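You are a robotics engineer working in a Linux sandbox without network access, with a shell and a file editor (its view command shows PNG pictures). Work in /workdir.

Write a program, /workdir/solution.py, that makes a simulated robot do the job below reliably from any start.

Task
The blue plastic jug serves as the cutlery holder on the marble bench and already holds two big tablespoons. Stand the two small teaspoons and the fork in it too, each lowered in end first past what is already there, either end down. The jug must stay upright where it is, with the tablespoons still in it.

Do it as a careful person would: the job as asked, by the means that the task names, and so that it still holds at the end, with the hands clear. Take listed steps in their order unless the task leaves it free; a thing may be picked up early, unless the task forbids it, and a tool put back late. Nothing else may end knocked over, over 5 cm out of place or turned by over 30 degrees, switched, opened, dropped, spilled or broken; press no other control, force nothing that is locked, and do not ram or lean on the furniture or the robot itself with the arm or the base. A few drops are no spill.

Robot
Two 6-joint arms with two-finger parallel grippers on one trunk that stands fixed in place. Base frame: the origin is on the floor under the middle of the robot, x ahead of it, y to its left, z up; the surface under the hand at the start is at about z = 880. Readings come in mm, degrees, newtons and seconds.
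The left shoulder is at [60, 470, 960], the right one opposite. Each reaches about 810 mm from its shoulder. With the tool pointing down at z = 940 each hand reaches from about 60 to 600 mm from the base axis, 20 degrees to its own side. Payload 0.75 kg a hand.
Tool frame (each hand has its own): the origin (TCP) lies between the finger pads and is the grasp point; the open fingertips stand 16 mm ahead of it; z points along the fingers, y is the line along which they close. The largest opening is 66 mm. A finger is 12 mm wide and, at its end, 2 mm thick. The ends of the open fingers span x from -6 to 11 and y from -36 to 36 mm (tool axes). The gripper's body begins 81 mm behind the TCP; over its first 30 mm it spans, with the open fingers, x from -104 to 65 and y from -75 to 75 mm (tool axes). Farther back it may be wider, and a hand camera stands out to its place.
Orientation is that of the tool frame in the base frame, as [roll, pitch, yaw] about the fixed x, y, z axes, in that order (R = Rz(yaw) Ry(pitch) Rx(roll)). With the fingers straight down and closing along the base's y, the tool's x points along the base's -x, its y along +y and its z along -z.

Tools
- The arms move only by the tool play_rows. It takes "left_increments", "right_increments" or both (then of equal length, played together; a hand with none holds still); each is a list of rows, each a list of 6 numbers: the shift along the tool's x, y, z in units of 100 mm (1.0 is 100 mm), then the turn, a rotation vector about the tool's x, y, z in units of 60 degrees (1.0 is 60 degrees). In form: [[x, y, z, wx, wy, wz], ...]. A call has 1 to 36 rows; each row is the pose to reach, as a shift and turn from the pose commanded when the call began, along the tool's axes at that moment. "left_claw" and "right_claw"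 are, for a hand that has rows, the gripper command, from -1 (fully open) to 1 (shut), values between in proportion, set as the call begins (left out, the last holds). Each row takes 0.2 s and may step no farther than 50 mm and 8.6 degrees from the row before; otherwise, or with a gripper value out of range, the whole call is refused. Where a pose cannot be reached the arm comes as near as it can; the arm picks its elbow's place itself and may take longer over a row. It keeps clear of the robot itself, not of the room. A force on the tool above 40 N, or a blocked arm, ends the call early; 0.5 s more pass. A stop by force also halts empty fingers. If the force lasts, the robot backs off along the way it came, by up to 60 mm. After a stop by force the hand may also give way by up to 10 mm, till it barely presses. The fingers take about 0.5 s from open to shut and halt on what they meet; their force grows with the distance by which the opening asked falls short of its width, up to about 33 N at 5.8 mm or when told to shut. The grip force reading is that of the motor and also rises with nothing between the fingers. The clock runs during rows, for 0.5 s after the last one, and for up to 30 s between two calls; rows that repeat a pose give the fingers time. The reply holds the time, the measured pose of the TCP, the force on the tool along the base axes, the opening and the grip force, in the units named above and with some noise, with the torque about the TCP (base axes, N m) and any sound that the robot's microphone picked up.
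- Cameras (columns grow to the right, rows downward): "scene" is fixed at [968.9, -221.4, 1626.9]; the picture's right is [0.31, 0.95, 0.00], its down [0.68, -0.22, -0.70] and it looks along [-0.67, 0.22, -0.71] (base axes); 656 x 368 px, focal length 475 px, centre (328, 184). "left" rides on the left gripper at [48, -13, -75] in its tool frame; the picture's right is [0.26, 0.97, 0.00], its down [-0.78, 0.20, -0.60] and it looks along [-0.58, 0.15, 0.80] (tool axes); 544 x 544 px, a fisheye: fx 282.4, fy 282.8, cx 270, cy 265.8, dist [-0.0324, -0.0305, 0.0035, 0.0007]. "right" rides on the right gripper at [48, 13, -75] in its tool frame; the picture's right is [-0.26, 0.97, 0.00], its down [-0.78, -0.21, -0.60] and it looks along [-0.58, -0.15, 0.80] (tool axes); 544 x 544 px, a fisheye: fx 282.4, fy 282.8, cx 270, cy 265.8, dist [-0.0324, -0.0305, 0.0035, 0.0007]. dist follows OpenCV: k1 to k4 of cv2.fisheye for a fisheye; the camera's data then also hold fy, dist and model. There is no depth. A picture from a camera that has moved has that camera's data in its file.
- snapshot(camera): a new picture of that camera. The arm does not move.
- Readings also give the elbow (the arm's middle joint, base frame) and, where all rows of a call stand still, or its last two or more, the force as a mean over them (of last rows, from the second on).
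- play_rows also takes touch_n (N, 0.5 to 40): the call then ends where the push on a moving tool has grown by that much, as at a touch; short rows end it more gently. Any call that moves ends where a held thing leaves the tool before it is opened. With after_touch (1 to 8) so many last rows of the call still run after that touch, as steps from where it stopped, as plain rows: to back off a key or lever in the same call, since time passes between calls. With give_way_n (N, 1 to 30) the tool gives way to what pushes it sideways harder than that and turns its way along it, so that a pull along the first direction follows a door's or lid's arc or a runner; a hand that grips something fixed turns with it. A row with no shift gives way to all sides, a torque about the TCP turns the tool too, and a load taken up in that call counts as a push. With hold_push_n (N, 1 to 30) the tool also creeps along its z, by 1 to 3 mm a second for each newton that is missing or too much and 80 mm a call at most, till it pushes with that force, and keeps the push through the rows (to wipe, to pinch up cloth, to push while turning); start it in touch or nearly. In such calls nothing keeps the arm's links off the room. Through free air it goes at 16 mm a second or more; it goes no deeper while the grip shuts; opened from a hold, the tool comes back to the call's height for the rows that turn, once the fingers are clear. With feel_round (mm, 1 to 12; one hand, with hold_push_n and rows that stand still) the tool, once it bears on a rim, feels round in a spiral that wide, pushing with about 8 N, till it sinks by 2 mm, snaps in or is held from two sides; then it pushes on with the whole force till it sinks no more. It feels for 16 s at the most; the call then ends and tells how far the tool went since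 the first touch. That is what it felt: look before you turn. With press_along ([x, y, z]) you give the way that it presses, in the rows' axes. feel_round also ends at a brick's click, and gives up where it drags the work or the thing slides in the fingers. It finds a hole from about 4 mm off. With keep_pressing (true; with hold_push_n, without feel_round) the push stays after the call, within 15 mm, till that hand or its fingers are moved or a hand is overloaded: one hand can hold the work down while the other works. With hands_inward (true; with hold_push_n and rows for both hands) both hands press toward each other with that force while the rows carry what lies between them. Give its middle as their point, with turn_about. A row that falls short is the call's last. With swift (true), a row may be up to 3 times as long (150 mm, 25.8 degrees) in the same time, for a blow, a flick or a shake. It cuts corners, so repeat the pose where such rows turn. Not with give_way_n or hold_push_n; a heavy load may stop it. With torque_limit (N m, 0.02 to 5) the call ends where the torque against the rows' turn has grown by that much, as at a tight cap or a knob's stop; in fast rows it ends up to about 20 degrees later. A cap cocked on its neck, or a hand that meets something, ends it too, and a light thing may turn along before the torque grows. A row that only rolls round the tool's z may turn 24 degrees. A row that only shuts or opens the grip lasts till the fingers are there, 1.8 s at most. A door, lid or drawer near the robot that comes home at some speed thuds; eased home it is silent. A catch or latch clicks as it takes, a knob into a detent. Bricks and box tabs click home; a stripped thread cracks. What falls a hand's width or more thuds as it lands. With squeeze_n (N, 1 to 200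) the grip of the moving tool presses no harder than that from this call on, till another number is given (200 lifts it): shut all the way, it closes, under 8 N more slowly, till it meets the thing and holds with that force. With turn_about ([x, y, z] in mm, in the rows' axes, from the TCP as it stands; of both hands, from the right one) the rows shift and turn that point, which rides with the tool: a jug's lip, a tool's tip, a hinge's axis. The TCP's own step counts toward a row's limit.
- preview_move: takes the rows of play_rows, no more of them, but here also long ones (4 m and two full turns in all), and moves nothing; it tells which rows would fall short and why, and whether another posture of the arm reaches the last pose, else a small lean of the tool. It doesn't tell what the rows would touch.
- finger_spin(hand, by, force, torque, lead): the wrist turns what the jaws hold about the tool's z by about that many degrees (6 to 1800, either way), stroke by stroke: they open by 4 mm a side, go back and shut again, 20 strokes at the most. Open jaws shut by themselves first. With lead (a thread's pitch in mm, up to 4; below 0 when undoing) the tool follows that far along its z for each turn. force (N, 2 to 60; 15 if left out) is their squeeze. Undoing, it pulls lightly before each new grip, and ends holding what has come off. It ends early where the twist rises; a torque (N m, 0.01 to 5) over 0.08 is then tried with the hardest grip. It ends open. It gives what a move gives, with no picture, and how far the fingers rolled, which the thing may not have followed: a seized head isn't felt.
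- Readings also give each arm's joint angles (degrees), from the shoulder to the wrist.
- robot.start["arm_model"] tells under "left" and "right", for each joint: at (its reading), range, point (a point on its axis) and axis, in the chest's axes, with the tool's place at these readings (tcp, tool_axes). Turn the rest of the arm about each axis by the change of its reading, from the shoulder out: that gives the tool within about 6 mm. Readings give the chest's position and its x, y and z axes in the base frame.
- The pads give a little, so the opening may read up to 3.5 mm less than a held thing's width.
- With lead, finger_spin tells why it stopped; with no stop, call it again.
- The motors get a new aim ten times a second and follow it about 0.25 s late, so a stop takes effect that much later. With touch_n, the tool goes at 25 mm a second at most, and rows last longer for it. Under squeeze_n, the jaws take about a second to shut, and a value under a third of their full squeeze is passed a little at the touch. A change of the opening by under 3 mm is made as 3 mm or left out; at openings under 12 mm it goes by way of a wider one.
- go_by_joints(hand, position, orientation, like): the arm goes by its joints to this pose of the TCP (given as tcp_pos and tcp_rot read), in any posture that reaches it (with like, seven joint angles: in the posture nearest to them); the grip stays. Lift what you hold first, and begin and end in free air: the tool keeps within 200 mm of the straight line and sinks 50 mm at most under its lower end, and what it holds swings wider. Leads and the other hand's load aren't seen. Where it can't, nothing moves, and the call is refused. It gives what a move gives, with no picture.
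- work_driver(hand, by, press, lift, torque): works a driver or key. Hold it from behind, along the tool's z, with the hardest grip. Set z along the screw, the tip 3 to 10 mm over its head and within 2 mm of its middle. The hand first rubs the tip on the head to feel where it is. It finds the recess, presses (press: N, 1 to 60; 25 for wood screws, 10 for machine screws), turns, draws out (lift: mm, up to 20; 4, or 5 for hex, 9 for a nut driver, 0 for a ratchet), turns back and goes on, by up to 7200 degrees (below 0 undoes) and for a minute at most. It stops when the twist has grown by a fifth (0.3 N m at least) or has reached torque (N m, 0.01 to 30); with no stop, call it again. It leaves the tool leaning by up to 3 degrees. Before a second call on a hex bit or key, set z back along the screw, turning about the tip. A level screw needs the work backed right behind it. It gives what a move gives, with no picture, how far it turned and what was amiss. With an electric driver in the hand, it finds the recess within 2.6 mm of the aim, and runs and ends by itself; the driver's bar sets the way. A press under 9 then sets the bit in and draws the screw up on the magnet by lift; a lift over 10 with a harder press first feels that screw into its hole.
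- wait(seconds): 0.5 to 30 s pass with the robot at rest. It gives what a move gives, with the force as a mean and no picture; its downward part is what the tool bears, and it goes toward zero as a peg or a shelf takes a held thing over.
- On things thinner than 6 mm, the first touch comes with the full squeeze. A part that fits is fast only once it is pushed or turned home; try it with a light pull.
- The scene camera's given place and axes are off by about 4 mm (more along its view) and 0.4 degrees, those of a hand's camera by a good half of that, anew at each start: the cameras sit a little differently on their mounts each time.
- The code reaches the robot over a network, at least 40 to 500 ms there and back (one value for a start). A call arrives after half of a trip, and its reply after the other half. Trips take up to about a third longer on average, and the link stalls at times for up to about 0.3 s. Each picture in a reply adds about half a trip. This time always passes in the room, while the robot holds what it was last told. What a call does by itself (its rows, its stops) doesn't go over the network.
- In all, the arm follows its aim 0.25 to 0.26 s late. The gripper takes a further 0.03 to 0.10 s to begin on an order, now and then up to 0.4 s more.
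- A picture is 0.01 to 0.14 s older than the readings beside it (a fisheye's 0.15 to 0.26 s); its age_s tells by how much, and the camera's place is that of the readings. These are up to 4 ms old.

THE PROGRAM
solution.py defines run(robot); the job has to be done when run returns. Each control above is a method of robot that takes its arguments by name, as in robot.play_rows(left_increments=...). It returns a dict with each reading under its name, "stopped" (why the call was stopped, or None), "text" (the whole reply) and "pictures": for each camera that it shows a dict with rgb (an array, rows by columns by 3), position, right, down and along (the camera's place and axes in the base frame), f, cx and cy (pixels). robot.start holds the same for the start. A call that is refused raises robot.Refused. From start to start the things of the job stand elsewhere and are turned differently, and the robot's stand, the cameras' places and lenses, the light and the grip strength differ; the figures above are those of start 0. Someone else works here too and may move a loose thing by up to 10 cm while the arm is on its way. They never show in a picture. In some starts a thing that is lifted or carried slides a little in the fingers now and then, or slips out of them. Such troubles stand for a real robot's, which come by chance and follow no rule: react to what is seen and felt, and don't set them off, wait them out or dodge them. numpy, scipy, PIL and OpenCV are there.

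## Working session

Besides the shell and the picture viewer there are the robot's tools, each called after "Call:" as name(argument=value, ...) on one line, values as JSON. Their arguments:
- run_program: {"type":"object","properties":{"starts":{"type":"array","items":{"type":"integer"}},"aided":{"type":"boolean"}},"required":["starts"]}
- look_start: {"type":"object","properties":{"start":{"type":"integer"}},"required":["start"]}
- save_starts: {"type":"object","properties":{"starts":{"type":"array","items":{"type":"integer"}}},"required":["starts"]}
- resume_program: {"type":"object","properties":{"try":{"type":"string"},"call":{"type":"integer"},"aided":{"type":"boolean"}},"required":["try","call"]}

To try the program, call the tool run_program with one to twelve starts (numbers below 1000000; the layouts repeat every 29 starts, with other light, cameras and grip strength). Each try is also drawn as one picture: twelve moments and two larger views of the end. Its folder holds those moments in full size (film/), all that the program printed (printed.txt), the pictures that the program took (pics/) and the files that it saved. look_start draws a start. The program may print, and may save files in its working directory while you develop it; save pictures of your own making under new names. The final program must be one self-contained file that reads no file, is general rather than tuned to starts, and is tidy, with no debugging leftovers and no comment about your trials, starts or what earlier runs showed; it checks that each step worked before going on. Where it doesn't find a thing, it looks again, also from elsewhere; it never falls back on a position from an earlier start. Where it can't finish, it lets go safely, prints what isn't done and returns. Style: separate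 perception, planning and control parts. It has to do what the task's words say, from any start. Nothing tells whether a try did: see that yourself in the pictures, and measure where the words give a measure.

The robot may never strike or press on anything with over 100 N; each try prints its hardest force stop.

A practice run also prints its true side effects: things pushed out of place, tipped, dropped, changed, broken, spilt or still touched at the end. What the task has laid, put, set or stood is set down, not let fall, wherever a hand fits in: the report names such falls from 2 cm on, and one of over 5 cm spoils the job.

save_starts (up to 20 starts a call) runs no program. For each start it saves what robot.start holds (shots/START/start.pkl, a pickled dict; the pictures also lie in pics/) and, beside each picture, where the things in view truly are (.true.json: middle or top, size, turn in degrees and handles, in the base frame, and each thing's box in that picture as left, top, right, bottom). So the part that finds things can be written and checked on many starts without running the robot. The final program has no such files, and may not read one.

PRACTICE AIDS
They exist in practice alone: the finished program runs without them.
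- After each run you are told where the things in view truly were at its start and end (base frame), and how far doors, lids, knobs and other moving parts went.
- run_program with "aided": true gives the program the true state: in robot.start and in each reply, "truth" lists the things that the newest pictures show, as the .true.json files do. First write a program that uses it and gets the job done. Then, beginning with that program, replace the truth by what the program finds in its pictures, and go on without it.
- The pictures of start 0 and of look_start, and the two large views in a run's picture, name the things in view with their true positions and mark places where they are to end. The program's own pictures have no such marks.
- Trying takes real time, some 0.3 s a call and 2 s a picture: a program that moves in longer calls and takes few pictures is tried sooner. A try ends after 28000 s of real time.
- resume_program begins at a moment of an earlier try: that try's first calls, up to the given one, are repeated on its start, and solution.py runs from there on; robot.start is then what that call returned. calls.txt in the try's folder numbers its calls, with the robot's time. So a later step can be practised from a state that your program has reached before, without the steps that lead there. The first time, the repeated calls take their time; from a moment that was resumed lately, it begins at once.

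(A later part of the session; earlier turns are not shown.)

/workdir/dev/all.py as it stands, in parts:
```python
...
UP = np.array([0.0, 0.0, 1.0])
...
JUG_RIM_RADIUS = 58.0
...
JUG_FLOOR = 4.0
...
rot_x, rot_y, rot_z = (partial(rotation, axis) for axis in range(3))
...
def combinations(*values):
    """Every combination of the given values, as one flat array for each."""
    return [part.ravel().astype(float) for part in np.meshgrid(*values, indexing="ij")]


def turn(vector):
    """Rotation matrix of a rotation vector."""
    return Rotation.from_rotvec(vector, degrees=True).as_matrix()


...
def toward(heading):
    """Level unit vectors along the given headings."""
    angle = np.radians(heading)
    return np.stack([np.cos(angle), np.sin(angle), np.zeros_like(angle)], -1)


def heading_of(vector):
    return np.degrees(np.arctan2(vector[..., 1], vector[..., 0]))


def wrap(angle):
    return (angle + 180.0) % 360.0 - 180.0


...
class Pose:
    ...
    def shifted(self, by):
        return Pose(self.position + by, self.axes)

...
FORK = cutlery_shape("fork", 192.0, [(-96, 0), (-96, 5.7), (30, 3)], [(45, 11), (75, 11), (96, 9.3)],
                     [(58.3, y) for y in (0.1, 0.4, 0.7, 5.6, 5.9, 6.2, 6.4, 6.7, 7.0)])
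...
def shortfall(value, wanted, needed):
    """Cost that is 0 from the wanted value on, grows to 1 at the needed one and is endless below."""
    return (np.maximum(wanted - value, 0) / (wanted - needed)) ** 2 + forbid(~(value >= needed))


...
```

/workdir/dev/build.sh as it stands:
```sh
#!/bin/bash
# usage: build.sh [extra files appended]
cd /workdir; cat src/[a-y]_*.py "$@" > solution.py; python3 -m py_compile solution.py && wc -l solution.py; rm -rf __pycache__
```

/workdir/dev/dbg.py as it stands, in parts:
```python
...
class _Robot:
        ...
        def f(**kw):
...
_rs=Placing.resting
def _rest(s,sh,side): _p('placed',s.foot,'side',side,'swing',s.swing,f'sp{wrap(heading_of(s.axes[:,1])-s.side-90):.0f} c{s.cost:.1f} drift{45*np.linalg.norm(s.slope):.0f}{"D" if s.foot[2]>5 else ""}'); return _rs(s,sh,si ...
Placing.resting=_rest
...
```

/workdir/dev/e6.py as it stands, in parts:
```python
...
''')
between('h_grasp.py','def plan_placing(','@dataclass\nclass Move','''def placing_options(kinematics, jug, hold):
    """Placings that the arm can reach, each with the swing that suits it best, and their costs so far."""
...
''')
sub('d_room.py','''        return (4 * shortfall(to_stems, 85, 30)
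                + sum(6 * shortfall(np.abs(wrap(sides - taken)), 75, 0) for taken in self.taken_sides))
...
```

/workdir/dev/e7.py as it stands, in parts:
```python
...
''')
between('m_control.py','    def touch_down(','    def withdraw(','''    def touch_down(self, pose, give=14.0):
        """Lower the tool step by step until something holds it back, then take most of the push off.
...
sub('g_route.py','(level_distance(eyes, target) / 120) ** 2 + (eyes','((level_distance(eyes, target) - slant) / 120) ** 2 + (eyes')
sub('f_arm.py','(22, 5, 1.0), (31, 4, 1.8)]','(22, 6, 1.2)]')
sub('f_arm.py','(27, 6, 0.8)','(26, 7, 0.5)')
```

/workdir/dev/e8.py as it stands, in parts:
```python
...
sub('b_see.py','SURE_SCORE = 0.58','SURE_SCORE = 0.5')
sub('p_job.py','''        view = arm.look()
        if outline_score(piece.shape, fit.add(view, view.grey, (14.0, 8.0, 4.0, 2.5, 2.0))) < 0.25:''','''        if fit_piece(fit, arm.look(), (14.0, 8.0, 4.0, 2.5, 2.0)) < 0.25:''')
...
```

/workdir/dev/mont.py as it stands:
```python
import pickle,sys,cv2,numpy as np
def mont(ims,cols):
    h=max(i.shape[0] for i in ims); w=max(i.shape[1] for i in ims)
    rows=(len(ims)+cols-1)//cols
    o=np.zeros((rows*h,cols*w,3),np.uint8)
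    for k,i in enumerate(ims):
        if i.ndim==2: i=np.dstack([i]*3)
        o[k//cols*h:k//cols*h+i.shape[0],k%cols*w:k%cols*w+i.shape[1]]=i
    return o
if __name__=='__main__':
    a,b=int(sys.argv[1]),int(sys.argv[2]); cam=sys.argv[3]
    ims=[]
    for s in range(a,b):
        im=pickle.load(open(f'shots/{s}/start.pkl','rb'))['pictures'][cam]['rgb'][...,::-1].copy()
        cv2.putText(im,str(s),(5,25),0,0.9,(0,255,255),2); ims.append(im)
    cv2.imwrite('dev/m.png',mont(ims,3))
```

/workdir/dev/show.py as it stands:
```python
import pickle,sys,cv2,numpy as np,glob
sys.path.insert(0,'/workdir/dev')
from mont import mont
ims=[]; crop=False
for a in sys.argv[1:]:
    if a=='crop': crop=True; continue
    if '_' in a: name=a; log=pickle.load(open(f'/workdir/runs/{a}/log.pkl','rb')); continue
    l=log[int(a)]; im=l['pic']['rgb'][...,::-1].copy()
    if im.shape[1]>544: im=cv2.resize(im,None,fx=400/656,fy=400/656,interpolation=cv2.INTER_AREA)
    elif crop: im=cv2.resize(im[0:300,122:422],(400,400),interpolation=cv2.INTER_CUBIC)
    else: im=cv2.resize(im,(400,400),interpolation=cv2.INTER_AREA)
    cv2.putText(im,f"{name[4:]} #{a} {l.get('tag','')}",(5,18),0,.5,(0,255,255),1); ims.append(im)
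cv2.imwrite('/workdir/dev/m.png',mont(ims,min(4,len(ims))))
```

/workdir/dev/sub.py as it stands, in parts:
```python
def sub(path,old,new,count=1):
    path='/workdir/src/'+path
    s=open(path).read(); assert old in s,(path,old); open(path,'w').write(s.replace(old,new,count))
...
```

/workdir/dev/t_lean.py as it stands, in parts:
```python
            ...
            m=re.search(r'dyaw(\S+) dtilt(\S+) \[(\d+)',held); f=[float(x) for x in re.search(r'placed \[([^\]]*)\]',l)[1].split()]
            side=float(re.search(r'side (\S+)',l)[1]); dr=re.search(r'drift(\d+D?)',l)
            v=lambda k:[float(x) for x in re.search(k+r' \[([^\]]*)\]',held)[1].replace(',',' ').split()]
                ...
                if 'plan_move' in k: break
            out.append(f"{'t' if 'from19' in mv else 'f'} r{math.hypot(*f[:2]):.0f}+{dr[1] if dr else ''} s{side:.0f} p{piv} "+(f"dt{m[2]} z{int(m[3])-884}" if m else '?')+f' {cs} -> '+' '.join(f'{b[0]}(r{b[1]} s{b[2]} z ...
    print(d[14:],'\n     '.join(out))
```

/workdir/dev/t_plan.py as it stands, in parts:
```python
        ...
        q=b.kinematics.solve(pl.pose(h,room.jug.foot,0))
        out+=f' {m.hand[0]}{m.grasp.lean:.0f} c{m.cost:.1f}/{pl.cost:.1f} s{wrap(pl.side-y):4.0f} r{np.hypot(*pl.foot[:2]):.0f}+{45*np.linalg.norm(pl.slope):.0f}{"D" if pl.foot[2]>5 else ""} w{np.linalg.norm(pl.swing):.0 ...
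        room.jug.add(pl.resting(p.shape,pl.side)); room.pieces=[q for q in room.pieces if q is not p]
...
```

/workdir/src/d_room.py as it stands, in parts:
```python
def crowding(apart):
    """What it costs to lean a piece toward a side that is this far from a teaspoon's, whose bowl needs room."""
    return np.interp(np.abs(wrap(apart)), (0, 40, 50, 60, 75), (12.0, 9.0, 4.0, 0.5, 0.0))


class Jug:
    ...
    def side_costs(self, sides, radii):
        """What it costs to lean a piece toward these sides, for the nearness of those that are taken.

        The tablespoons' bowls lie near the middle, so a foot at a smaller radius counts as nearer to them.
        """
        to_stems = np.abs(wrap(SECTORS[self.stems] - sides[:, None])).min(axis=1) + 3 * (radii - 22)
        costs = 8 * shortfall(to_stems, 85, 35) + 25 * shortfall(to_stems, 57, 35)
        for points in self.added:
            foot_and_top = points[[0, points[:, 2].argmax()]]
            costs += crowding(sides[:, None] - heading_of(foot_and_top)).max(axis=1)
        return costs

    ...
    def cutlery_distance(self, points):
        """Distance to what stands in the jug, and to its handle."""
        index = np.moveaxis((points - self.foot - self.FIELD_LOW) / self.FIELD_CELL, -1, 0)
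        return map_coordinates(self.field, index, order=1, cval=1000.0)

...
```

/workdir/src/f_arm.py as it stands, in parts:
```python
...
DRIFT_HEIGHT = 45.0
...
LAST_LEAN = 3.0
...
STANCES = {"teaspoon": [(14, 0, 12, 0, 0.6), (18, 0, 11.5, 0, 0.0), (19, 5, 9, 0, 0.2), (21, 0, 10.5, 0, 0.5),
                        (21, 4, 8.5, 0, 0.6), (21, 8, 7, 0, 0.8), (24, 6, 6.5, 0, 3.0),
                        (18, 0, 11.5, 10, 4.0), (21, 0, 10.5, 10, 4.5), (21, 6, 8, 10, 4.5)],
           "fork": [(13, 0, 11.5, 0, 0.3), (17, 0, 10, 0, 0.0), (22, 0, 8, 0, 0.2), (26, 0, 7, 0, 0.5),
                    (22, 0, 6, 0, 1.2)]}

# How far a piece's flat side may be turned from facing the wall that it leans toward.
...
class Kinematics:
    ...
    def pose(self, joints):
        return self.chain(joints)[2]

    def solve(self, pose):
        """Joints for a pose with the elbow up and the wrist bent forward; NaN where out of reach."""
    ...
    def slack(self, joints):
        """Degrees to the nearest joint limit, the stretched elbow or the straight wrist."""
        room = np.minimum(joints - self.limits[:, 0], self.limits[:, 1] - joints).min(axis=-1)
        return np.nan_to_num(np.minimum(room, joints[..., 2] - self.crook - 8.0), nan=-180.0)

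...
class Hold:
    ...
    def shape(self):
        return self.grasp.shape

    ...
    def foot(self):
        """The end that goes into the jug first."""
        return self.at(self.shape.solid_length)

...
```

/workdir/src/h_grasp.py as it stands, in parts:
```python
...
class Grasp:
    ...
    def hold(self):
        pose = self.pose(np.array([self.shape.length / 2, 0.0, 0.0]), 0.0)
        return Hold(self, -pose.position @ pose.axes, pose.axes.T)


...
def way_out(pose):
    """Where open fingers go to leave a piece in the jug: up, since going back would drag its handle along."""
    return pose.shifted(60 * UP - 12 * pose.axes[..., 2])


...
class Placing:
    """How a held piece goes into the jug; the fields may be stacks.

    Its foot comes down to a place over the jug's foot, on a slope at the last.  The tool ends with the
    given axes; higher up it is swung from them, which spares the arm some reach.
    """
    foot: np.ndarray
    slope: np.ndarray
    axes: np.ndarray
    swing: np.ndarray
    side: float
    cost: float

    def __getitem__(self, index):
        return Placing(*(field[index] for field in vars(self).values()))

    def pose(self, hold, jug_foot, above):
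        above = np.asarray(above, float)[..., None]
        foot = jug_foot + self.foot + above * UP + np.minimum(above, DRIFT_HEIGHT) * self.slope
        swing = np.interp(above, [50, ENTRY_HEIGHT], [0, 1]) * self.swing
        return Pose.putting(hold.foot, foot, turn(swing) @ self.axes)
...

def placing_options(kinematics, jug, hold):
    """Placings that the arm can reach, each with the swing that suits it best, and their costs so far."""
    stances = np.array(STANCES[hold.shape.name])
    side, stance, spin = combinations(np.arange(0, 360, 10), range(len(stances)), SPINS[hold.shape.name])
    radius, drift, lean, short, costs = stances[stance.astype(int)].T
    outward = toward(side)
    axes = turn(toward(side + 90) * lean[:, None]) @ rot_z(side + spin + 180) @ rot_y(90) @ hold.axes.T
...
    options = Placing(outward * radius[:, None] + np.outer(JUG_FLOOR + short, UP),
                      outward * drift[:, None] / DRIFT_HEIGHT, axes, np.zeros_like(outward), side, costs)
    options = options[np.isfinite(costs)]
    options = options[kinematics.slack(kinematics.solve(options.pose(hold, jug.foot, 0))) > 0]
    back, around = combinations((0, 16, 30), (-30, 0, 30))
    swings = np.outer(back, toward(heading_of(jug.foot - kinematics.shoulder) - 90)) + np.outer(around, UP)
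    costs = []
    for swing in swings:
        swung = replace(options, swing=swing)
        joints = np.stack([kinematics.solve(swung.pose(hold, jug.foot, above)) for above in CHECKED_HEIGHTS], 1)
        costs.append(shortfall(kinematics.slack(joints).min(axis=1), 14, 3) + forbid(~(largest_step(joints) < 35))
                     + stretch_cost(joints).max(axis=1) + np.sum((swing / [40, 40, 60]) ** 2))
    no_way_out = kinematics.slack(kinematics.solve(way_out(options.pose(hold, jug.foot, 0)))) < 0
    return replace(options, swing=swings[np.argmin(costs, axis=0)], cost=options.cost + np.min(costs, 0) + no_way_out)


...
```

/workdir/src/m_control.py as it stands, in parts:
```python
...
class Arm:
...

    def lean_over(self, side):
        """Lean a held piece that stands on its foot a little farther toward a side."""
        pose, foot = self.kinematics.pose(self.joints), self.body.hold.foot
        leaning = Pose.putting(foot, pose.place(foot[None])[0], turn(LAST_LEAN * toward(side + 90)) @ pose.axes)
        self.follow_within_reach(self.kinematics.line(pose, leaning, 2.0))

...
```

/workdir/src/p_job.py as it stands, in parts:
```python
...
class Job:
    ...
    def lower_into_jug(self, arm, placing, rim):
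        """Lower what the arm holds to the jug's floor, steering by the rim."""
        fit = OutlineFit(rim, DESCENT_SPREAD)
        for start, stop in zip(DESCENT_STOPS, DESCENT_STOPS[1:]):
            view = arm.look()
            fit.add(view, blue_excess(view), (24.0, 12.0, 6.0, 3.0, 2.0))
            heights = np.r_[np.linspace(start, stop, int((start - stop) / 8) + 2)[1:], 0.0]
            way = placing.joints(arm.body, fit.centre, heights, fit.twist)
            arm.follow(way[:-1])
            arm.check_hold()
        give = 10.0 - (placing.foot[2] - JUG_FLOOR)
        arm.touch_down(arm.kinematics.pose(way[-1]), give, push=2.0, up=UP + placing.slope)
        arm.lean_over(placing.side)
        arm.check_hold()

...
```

View /workdir/dev/m.png

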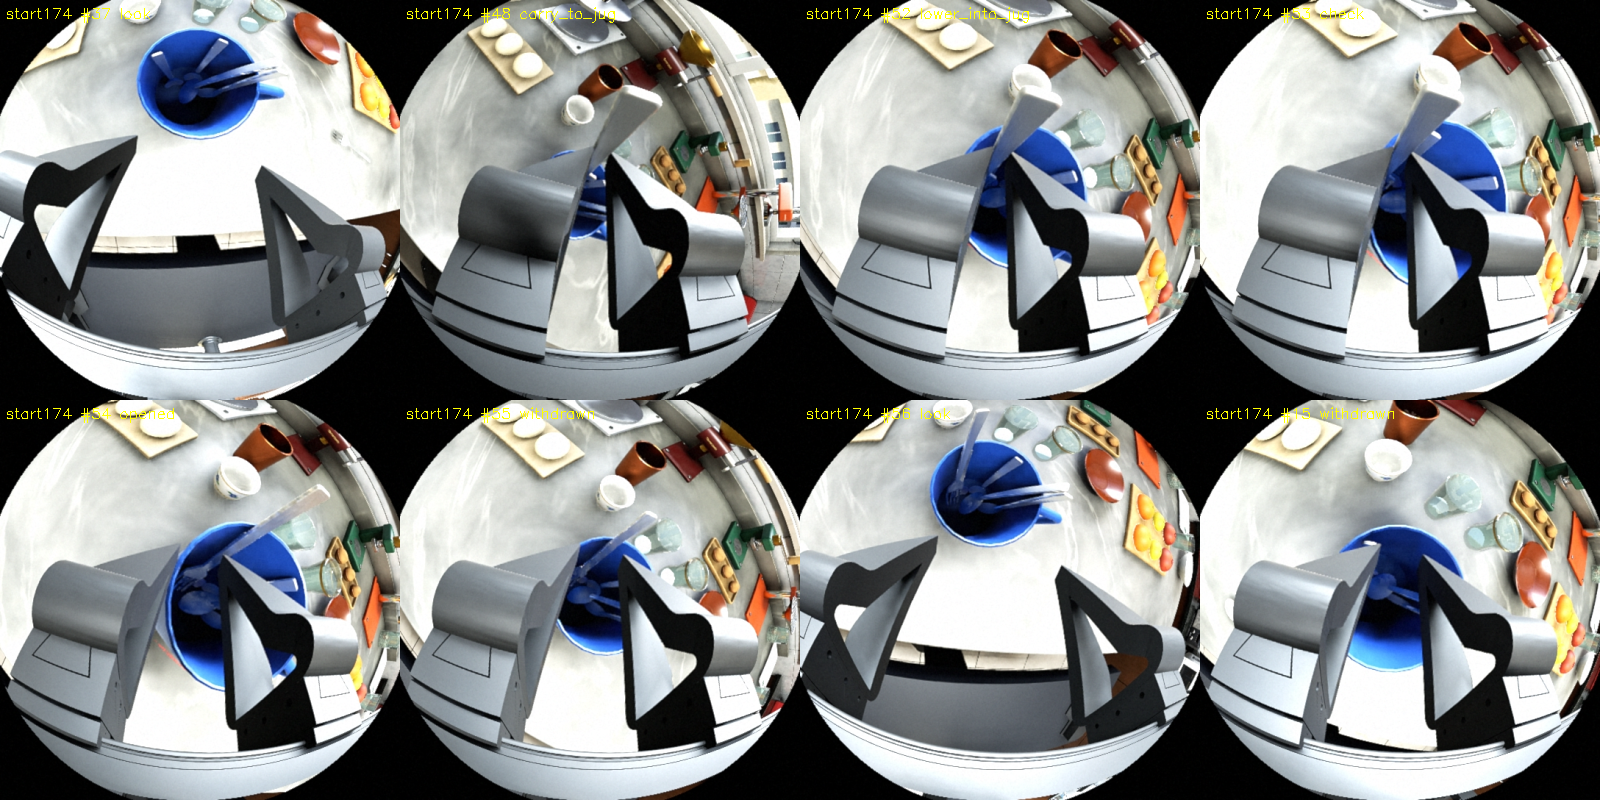

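```bash
cd /workdir; cat > /tmp/e.py <<'EOF'
import sys; sys.path.insert(0,'/workdir/dev')
from sub import sub
sub('h_grasp.py','''    given axes; higher up it is swung from them, which spares the arm some reach.
    """''','''    given axes; higher up it is swung from them, which spares the arm some reach.  Once let go, the
    piece tips along a heading until it meets the wall on some side.
    """''')
sub('h_grasp.py','''    swing: np.ndarray
    side: float
''','''    swing: np.ndarray
    heading: float
    side: float
''')
sub('h_grasp.py','''def placing_options(kinematics, jug, hold):
    """Placings that the arm can reach, each with the swing that suits it best, and their costs so far."""
    stances = np.array(STANCES[hold.shape.name])
    side, stance, spin = combinations(np.arange(0, 360, 10), range(len(stances)), SPINS[hold.shape.name])
    radius, drift, lean, short, costs = stances[stance.astype(int)].T
    outward = toward(side)
    axes = turn(toward(side + 90) * lean[:, None]) @ rot_z(side + spin + 180) @ rot_y(90) @ hold.axes.T
    costs = costs + (spin / 45) ** 2 + jug.side_costs(side, radius + drift / 2)
    options = Placing(outward * radius[:, None] + np.outer(JUG_FLOOR + short, UP),
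                      outward * drift[:, None] / DRIFT_HEIGHT, axes, np.zeros_like(outward), side, costs)
    options = options[np.isfinite(costs)]
    options = options[kinematics.slack(kinematics.solve(options.pose(hold, jug.foot, 0))) > 0]
''','''def all_placings(jug, hold):
    """Every stance at every spin all round the jug.  A spoon tips straight outward, a fork over its row of tines."""
    stances = np.array(STANCES[hold.shape.name])
    foot_side, stance, spin = combinations(np.arange(0, 360, 10), range(len(stances)), SPINS[hold.shape.name])
    radius, drift, lean, short, costs = stances[stance.astype(int)].T
    outward, heading = toward(foot_side), foot_side + spin * (hold.shape is FORK)
    side = heading - np.degrees(np.arcsin(radius / JUG_RIM_RADIUS * np.sin(np.radians(heading - foot_side))))
    axes = turn(toward(heading + 90) * lean[:, None]) @ rot_z(foot_side + spin + 180) @ rot_y(90) @ hold.axes.T
    costs = (costs + (spin / 45) ** 2 + jug.side_costs(foot_side, radius + drift / 2)
             + 10 * shortfall(jug.cutlery_distance(jug.rim + (JUG_RIM_RADIUS - 8) * toward(side)), 30, -5))
    options = Placing(outward * radius[:, None] + np.outer(JUG_FLOOR + short, UP),
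                      outward * drift[:, None] / DRIFT_HEIGHT, axes, np.zeros_like(outward), heading, side, costs)
    return options[np.isfinite(costs)]


def placing_options(kinematics, jug, hold):
    """Placings that the arm can reach, each with the swing that suits it best, and their costs so far."""
    options = all_placings(jug, hold)
    options = options[kinematics.slack(kinematics.solve(options.pose(hold, jug.foot, 0))) > 0]
''')
sub('p_job.py','arm.lean_over(placing.side)','arm.lean_over(placing.heading)')
sub('m_control.py','''    def lean_over(self, side):
        """Lean a held piece that stands on its foot a little farther toward a side."""''','''    def lean_over(self, heading):
        """Lean a held piece that stands on its foot a little farther along a heading."""''')
sub('m_control.py','turn(LAST_LEAN * toward(side + 90))','turn(LAST_LEAN * toward(heading + 90))')
sub('d_room.py','''"""What it costs to lean a piece toward these sides, for the nearness of those that are taken.''','''"""What it costs to stand a piece's foot on these sides, for the nearness of those that are taken.''')
sub('d_room.py','''"""What it costs to lean a piece toward a side that is this far from a teaspoon's, whose bowl needs room."""''','''"""What it costs to stand a piece on a side that is this far from a teaspoon's, whose bowl needs room."""''')
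sub('f_arm.py',"# How far a piece's flat side may be turned from facing the wall that it leans toward.","# How far a piece's flat side may be turned from facing the nearest wall.")
sub('../dev/dbg.py',"sp{wrap(heading_of(s.axes[:,1])-s.side-90):.0f}","fs{heading_of(s.foot)%360:.0f}")
sub('../dev/t_plan.py',"sp{wrap(heading_of((pl.axes@h.axes)[:,1])-pl.side-270):.0f}","f{wrap(heading_of(pl.foot)-y):.0f}")
sub('../dev/t_lean.py',"s{side:.0f} p{piv}","s{math.degrees(math.atan2(f[1],f[0]))%360:.0f}>{side%360:.0f} p{piv}")
EOF
python3 /tmp/e.py; cd dev; (python3 t_plan.py 0 15 > o1.txt & python3 t_plan.py 15 29 > o2.txt; wait); cat o1.txt o2.txt | sed 's/ w[0-9]*//g; s/ c[0-9.]*\// c/g; s/ R([a-z0-9.]*)/R/g'
```

```text
 0 e287 | t l37 c9.1 s  98 r21+4 f98 g2 E49 | t l48 c17.8 s 158 r21+6D f158 g1 E41 | fR l37 c9.7 s -38 r26+0 f-92 g14 E44 2s
 1 e356 | t l48 c8.7 s 167 r21+6D f167 g5 E46 | tR l48 c5.5 s 107 r21+8 f107 g5 E51 | f l43 c11.2 s 173 r26+0 f-133 g15 E47 2s
 2 e269 | tR l48 c7.0 s -90 r21+8 f-90 g-1 E45 | tR l48 c7.2 s-160 r21+6D f-160 g5 E60 | fR l48 c2.7 s 153 r26+0 f130 g12 E51 6s
 3 e293 | tR l48 c6.7 s-164 r21+6D f-164 g5 E52 | t l48 c5.2 s -84 r21+8 f-84 g3 E71 | f l48 c5.8 s 173 r26+0 f136 g14 E53 3s
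 4 e242 | t l48 c4.9 s 112 r21+8 f112 g2 E65 | tR l48 c8.2 s-178 r21+6D f-178 g5 E43 | f r43 c2.9 s-141 r26+0 f-118 g7 E54 4s
 5 e248 | t l48 c5.2 s 105 r21+8 f105 g5 E66 | t l48 c4.8 s -75 r21+8 f-75 g6 E75 | fR l48 c0.9 s-144 r26+0 f-155 g14 E66 3s
 6 e290 | t l48 c6.9 s-161 r21+6D f-161 g5 E62 | tR l48 c4.6 s -81 r21+8 f-81 g4 E57 | f r37 c6.5 s  92 r26+0 f129 g13 E45 3s
 7 e350 | tR l48 c5.8 s 117 r21+4 f117 g6 E56 | tR l48 c8.9 s -73 r19+5 f-73 g6 E47 | fR r37 c2.9 s 164 r26+0 f-173 g8 E45 5s
 8 e296 | tR l48 c6.0 s-151 r18+0 f-151 g1 E59 | t l48 c5.1 s -81 r21+8 f-81 g4 E52 | fR r37 c8.2 s  72 r26+0 f109 g13 E38 4s
 9 e350 | t l48 c6.1 s 177 r21+0 f177 g-0 E53 | tR l48 c5.5 s 107 r21+8 f107 g4 E52 | f l37 c4.0 s-136 r26+0 f-113 g2 E67 4s
10 e269 | t l48 c6.4 s 174 r21+0 f174 g1 E45 | tR l48 c5.5 s 104 r21+8 f104 g5 E50 | f r37 c6.2 s-126 r26+0 f-126 g3 E37 3s
11 e296 | tR l48 c7.8 s 178 r21+6D f178 g5 E47 | tR l48 c5.4 s 108 r21+8 f108 g4 E64 | fR l37 c9.9 s -28 r26+0 f-82 g14 E51 4s
12 e341 | t l48 c6.0 s  98 r21+8 f98 g8 E49 | t l48 c5.7 s -82 r21+8 f-82 g4 E43 | f r37 c6.0 s 154 r26+0 f-152 g14 E41 2s
13 e293 | t l48 c5.2 s 105 r21+4 f105 g4 E65 | t l48 c8.1 s 175 r21+6D f175 g5 E48 | fR l37 c7.4 s -48 r26+0 f-85 g13 E47 3s
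14 e257 | t r48 c7.8 s-171 r21+6D f-171 g2 E56 | tR r48 c6.9 s-101 r21+8 f-101 g-3 E47 | fR r43 c6.3 s 166 r26+0 f129 g11 E56 5s
15 e308 | t l48 c13.8 s  84 r21+6D f84 g8 E47 | t l37 c10.3 s -76 r21+4 f-76 g2 E42 | fR r37 c2.0 s 143 r26+0 f154 g9 E49 4s
16 e266 | t l48 c6.9 s-163 r21+6D f-163 g5 E54 | tR l48 c4.8 s -83 r21+8 f-83 g4 E71 | f r37 c2.2 s 116 r26+0 f127 g13 E66 3s
17 e251 | t l48 c5.8 s 174 r21+0 f174 g1 E50 | t l48 c5.4 s 104 r21+8 f104 g5 E60 | f r37 c1.9 s -95 r26+0 f-106 g13 E57 3s
18 e284 | tR l48 c5.4 s -84 r21+8 f-84 g4 E52 | t l48 c4.8 s 156 r21+0 f156 g-1 E67 | fR l43 c2.0 s-133 r26+0 f-144 g13 E62 6s
19 e356 | tR l48 c6.8 s-173 r21+6D f-173 g5 E54 | tR l48 c5.2 s 107 r21+8 f107 g4 E49 | fR l37 c9.0 s -36 r26+0 f-73 g13 E45 4s
21 e248 | tR l48 c5.0 s -77 r21+8 f-77 g6 E57 | t l48 c6.6 s 153 r21+0 f153 g-0 E39 | f r37 c5.3 s-100 r26+0 f-137 g13 E53 5s
22 e302 | t l48 c6.3 s 172 r18+0 f172 g1 E50 | tR l48 c5.6 s 102 r21+8 f102 g5 E73 | fR r37 c5.2 s-141 r26+0 f-118 g2 E41 4s
23 e344 | tR l48 c8.7 s 153 r21+4 f153 g-4 E36 | tR l48 c9.1 s-127 r21+4 f-127 g-4 E36 | fR r37 c6.3 s -78 r26+0 f-67 g2 E48 6s
24 e278 | t l48 c5.4 s -84 r21+8 f-84 g3 E53 | t l48 c5.9 s 156 r21+0 f156 g0 E41 | fR l48 c1.9 s-155 r26+0 f-144 g12 E56 3s
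25 e242 | t l48 c8.0 s-165 r21+6D f-165 g6 E40 | tR l43 c7.5 s 115 r21+4 f115 g-1 E45 | fR r37 c9.3 s-105 r22+0 f-105 g0 E37 4s
26 e272 | t l48 c5.3 s 109 r21+8 f109 g3 E68 | t l48 c4.6 s -81 r21+8 f-81 g5 E78 | fR l48 c1.7 s 166 r26+0 f-171 g14 E68 2s
27 e296 | tR l48 c6.8 s-166 r21+6D f-166 g5 E55 | tR l48 c5.3 s -86 r21+8 f-86 g3 E73 | fR r37 c2.2 s 104 r26+0 f104 g13 E49 6s
28 e251 | t l48 c5.3 s 106 r21+8 f106 g5 E58 | tR l48 c8.9 s -74 r19+5 f-74 g6 E46 | f r37 c2.0 s 165 r26+0 f176 g7 E54 4s
```

```bash
cd /workdir; cat > /tmp/e.py <<'EOF'
import sys; sys.path.insert(0,'/workdir/dev')
from sub import sub
sub('h_grasp.py','''    outward, heading = toward(foot_side), foot_side + spin * (hold.shape is FORK)
''','''    askew = wrap(2 * spin) / 2
    outward, heading = toward(foot_side), foot_side + askew * (hold.shape is FORK)
''')
sub('h_grasp.py','(costs + (spin / 45) ** 2 + jug.side_costs','(costs + (askew / 45) ** 2 + (spin > 90) + jug.side_costs')
sub('f_arm.py','''# How far a piece's flat side may be turned from facing the nearest wall.
SPINS = {"teaspoon": (-40, -25, -12, 0, 12, 25, 40), "fork": (-80, -60, -40, -20, 0, 20, 40, 60, 80)}''','''# How far the fingers may be turned from pointing at the nearest wall.  The fork is held above the rim, so the
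# hand may also come to it from outside.
SPINS = {"teaspoon": (-40, -25, -12, 0, 12, 25, 40), "fork": (-40, -20, 0, 20, 40, 140, 160, 180, 200, 220)}''')
sub('h_grasp.py','pose.shifted(60 * UP - 12 *','pose.shifted(65 * UP - 12 *')
sub('../dev/t_plan.py',"f{wrap(heading_of(pl.foot)-y):.0f}","f{wrap(heading_of(pl.foot)-y):.0f}{\"B\" if pl.axes[:,2]@toward(pl.heading)<0 else \"\"}")
sub('../dev/dbg.py','''{"D" if s.foot[2]>5 else ""}''','''{"D" if s.foot[2]>5 else ""}{"B" if s.axes[:,2]@toward(s.heading)<0 else ""}''')
sub('../dev/t_lean.py',r"drift(\d+D?)",r"drift(\d+D?B?)")
EOF
python3 /tmp/e.py; cd dev; (python3 t_plan.py 0 15 > o1.txt & python3 t_plan.py 15 29 > o2.txt; wait); cat o1.txt o2.txt | sed 's/ w[0-9]*//g; s/ c[0-9.]*\// c/g; s/ R([a-z0-9.]*)/R/g' | sed 's/| tR\? [lr][0-9]* c[0-9.]* s *\(-\?[0-9]*\) [^|]*/\1 /g'
```

```text
 0 e287 98 158 | f r37 c5.3 s -71 r26+0 f-82B g2 E47 2s
 1 e356 167 107 | f l48 c2.0 s-123 r26+0 f-123B g5 E50 2s
 2 e269 -90 -160 | fR r48 c2.6 s 120 r26+0 f120B g5 E71 6s
 3 e293 -164 -84 | f l48 c2.6 s 137 r26+0 f126B g5 E97 3s
 4 e242 112 -178 | f r43 c2.9 s-141 r26+0 f-118 g7 E54 4s
 5 e248 105 -75 | fR l48 c0.9 s-144 r26+0 f-155 g14 E66 3s
 6 e290 -161 -81 | fR l48 c2.5 s 119 r26+0 f119B g5 E92 4s
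 7 e350 117 -73 | fR r37 c2.9 s 164 r26+0 f-173 g8 E45 6s
 8 e296 -151 -81 | fR r48 c1.9 s 129 r26+0 f129B g5 E56 4s
 9 e350 177 107 | f l37 c2.8 s-103 r26+0 f-103B g3 E58 5s
10 e269 174 104 | fR l48 c2.0 s-106 r26+0 f-106B g5 E58 4s
11 e296 178 108 | fR l48 c2.2 s-123 r26+0 f-112B g5 E77 3s
12 e341 98 -82 | f r43 c4.3 s-119 r26+0 f-142B g4 E47 2s
13 e293 105 175 | fR l48 c2.0 s-105 r26+0 f-105B g5 E85 3s
14 e257 -171 -101 | fR r43 c3.6 s 109 r26+0 f109B g4 E47 5s
15 e308 84 -76 | fR r37 c2.0 s 143 r26+0 f154 g9 E49 4s
16 e266 -163 -83 | f r37 c2.2 s 116 r26+0 f127 g13 E66 4s
17 e251 174 104 | f r37 c1.9 s -95 r26+0 f-106 g13 E57 3s
18 e284 -84 156 | f r48 c3.3 s-157 r22+0 f-144B g5 E63 4s
19 e356 -173 107 | fR l48 c2.5 s -93 r26+0 f-93B g5 E88 4s
21 e248 -77 153 | f r48 c2.6 s-150 r22+0 f-137B g5 E49 4s
22 e302 172 102 | fR r37 c5.2 s-141 r26+0 f-118 g2 E41 4s
23 e344 153 -127 | fR r48 c5.4 s  93 r26+0 f93B g5 E59 6s
24 e278 -84 156 | fR l48 c1.9 s-155 r26+0 f-144 g12 E56 3s
25 e242 -165 115 | fR l48 c2.3 s -85 r26+0 f-85B g5 E63 4s
26 e272 109 -81 | fR l48 c1.3 s-171 r22+0 f-171B g5 E107 3s
27 e296 -166 -86 | fR r37 c2.2 s 104 r26+0 f104 g13 E49 6s
28 e251 106 -74 | f r37 c2.0 s 165 r26+0 f176 g7 E54 4s
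```

```bash
cd /workdir; dev/build.sh dev/dbg.py
```

```text
1920 solution.py
```

Call:
run_program(starts=[187], aided=true)

```text
start 187: the program ran to its end; ended at 445 s after 285 calls; force stops 0; side effects: none; picture: runs/044_start187/film.png
truly, at the start (base frame, mm): teaspoon middle [319.0, 316.0, 883.0], turned -16.0 degrees; teaspoon middle [374.0, 206.0, 883.0], turned -100.0 degrees; fork middle [384.0, -261.0, 884.0], turned -67.0 degrees; measuring jug middle [433.0, 73.0, 945.0], turned -105.0 degrees; tablespoon middle [444.0, 67.0, 964.0], turned 177.0 degrees; tablespoon middle [432.0, 57.0, 971.0], turned -114.0 degrees; coffee cup middle [640.0, 183.0, 906.0], turned 90.0 degrees; arak glass middle [640.0, 83.0, 921.0], turned 90.0 degrees; dough ball middle [670.0, 275.0, 909.0], turned 90.0 degrees; dough ball middle [670.0, 350.0, 909.0], turned 90.0 degrees; tea glass middle [640.0, 3.0, 924.0], turned 90.0 degrees; dough board middle [670.0, 350.0, 886.0], turned -90.0 degrees; dough ball middle [670.0, 425.0, 909.0], turned 90.0 degrees; clay dish middle [660.0, -135.0, 899.0], turned 90.0 degrees
truly, at the end (base frame, mm): jug top [439.0, 97.0, 884.0], turned -105.0 degrees; teaspoon middle [455.0, 125.0, 945.0], turned 141.0 degrees; fork middle [410.0, 134.0, 979.0], turned 32.0 degrees; dough cloth middle [419.0, 742.0, 883.0], its own corners [[328.0, 821.0, 881.0], [328.0, 814.0, 883.0], [333.0, 814.0, 884.0], [339.0, 818.0, 886.0]], 27% lying open; lemon half middle [623.0, -470.0, 911.0], turned 90.0 degrees; pomegranate half middle [623.0, -565.0, 916.0], turned 90.0 degrees; orange half middle [623.0, -375.0, 915.0], turned 90.0 degrees; garlic clove middle [601.0, 597.0, 886.0], turned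 154.0 degrees
truly, parts that move: left bowl cupboard door turns from 0 (shut) to 100 (open) degrees: 0 at the start, 0 to 0 on the way, 0 at the end
A teaspoon stands in the jug.
A teaspoon stands in the jug.
A fork stands in the jug.
All three are in the jug.
```

```bash
cd /workdir; python3 dev/t_lean.py 044; python3 dev/t_tb.py 044; grep -n "" runs/044_start187/trace.txt | tail -32 | cut -c1-200 | grep -v "in jug"; N=$(grep -o "tabs opened #[0-9]*" runs/044_start187/trace.txt | tail -1 | grep -o "[0-9]*$"); python3 dev/show.py 044_start187 $((N-6)) $((N-5)) $((N-4)) $((N-2)) $((N-1)) $N $((N+1)) $((N+2))
```

```text
044_start187 t r21+4 s0>0 p7 dt-0 z5  -> t(r36 s357 z945)
     t r18+0 s60>60 p4 dt-2 z0 c(r31 s61) -> t(r36 s357 z945) t(r32 s60 z945)
     f r26+0B s140>129 p0 dt1 z1  -> t(r36 s357 z945) t(r32 s60 z945) f(r47 s128 z979)
044 187 L13 r21 s 100 c 3.8 m 4 | r18 s 160 c 6.8 m 2 | r26 s-131 c 2.3 m 0 | tot 3
94:[  359]   steps 2.7 2.6 1.2 1.0 2.5 0.6 2.1 0.1 -0.0 -0.0 | F 6 4 4 5 5 4 5 5 8 9 5
95:[  361] grip left 0.0 -> 8.4 F33.2 at [ 369.8 -146.9  892.3] [-9.6, 16.6, 2.6] q[ 62.  49.  54.  10.  36. -18.] 
96:[  364]    held #43 w 8.4 model [ 382.6 -190.3  894.5] true-model [-1.6  0.3  8.5] dyaw1 dtilt-2 [895.0, 910.0] jug []
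97:[  376] fit_rim #44 (array([ 436.9,   96.6, 1001.5]), array([-10.2,  -5.1,  -8.5]), array([-0.4,  0.6, -0. ])) 
98:[  379]    held #45 w 8.4 model [ 412.1  122.2 1115. ] true-model [-2.1  0.8  8. ] dyaw0 dtilt2 [1027.0, 1219.0] jug []
99:[  379] find_pivot #46 0 
100:[  379]   rim #47 [441.  104.7 999.4] [-0.6  1.7 -0.1] 17/32
101:[  382]   rim #48 [434.2  96.2 998.3] [-1.9  3.2  0.1] 30/46
102:[  384]   rim #49 [ 433.    91.8 1001.5] [-3.7  3.6  0.4] 36/66
103:[  386]   rim #50 [ 433.9   91.8 1003. ] [-3.9  3.2  0.6] 42/77
104:[  406] touch_down err [1.6 0.7 1.7] from [ 0.  -0.1 26.5]
105:[  406]   steps 1.5 2.4 1.7 2.5 3.2 0.8 1.2 2.4 1.2 2.6 2.9 1.4 0.8 0.1 -0.0 0.1 | F 7 8 7 7 7 7 7 6 8 7 6 8 7 8 8 9 3
106:[  407]    held #51 w 8.4 model [408.5 126.  974.6] true-model [0.5 2.  6.4] dyaw2 dtilt1 [885.0, 1076.0] jug []
107:[  410] grip left 22.0 -> 22.4 F0.0 at [ 394.5  144.2 1020.9] [9.3, -9.4, 0.0] q[ 38.  -4. 120.  59.  18. 106.] 
108:[  410] placed [-19.9  16.7   4. ] side 128.81933848236164 swing [0. 0. 0.] fs140 c2.3 drift0B
109:[  410] set_sectors stems [249, 255, 267, 273, 279] handle [252.] 
110:[  410]    tabs opened #52 [('tab', [443, 70, 964]), ('tab', [431, 57, 970])]
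111:[  413]    tabs withdrawn #53 [('tab', [443, 70, 964]), ('tab', [431, 57, 970])]
112:[  418] fit_rim #54 (array([ 444.7,  103.3, 1000.5]), array([-2.3,  1.6, -9.5]), array([ 0.2, -0.5, -0. ])) 
113:[  418] set_sectors stems [249, 255, 267, 273, 279] handle [252.] 
119:[  418] new_side 127.5 
120:[  418] PRINT A fork stands in the jug.
121:[  424] find_pieces #55 t(486,520,51)0.41 f(492,526,-138)0.36 f(446,574,27)0.31 t(404,472,-126)0.26 (5.2s)
122:[  434] find_pieces #56 t(474,528,48)0.31 t(614,400,-96)0.30 t(679,457,0)0.29 f(439,585,24)0.29 (2.7s)
123:[  440] find_pieces #57 t(519,636,-144)0.40 t(478,529,48)0.36 f(386,611,18)0.34 t(466,598,27)0.29 (2.6s)
124:[  445] PRINT All three are in the jug.
125:[  445] calls 285
```

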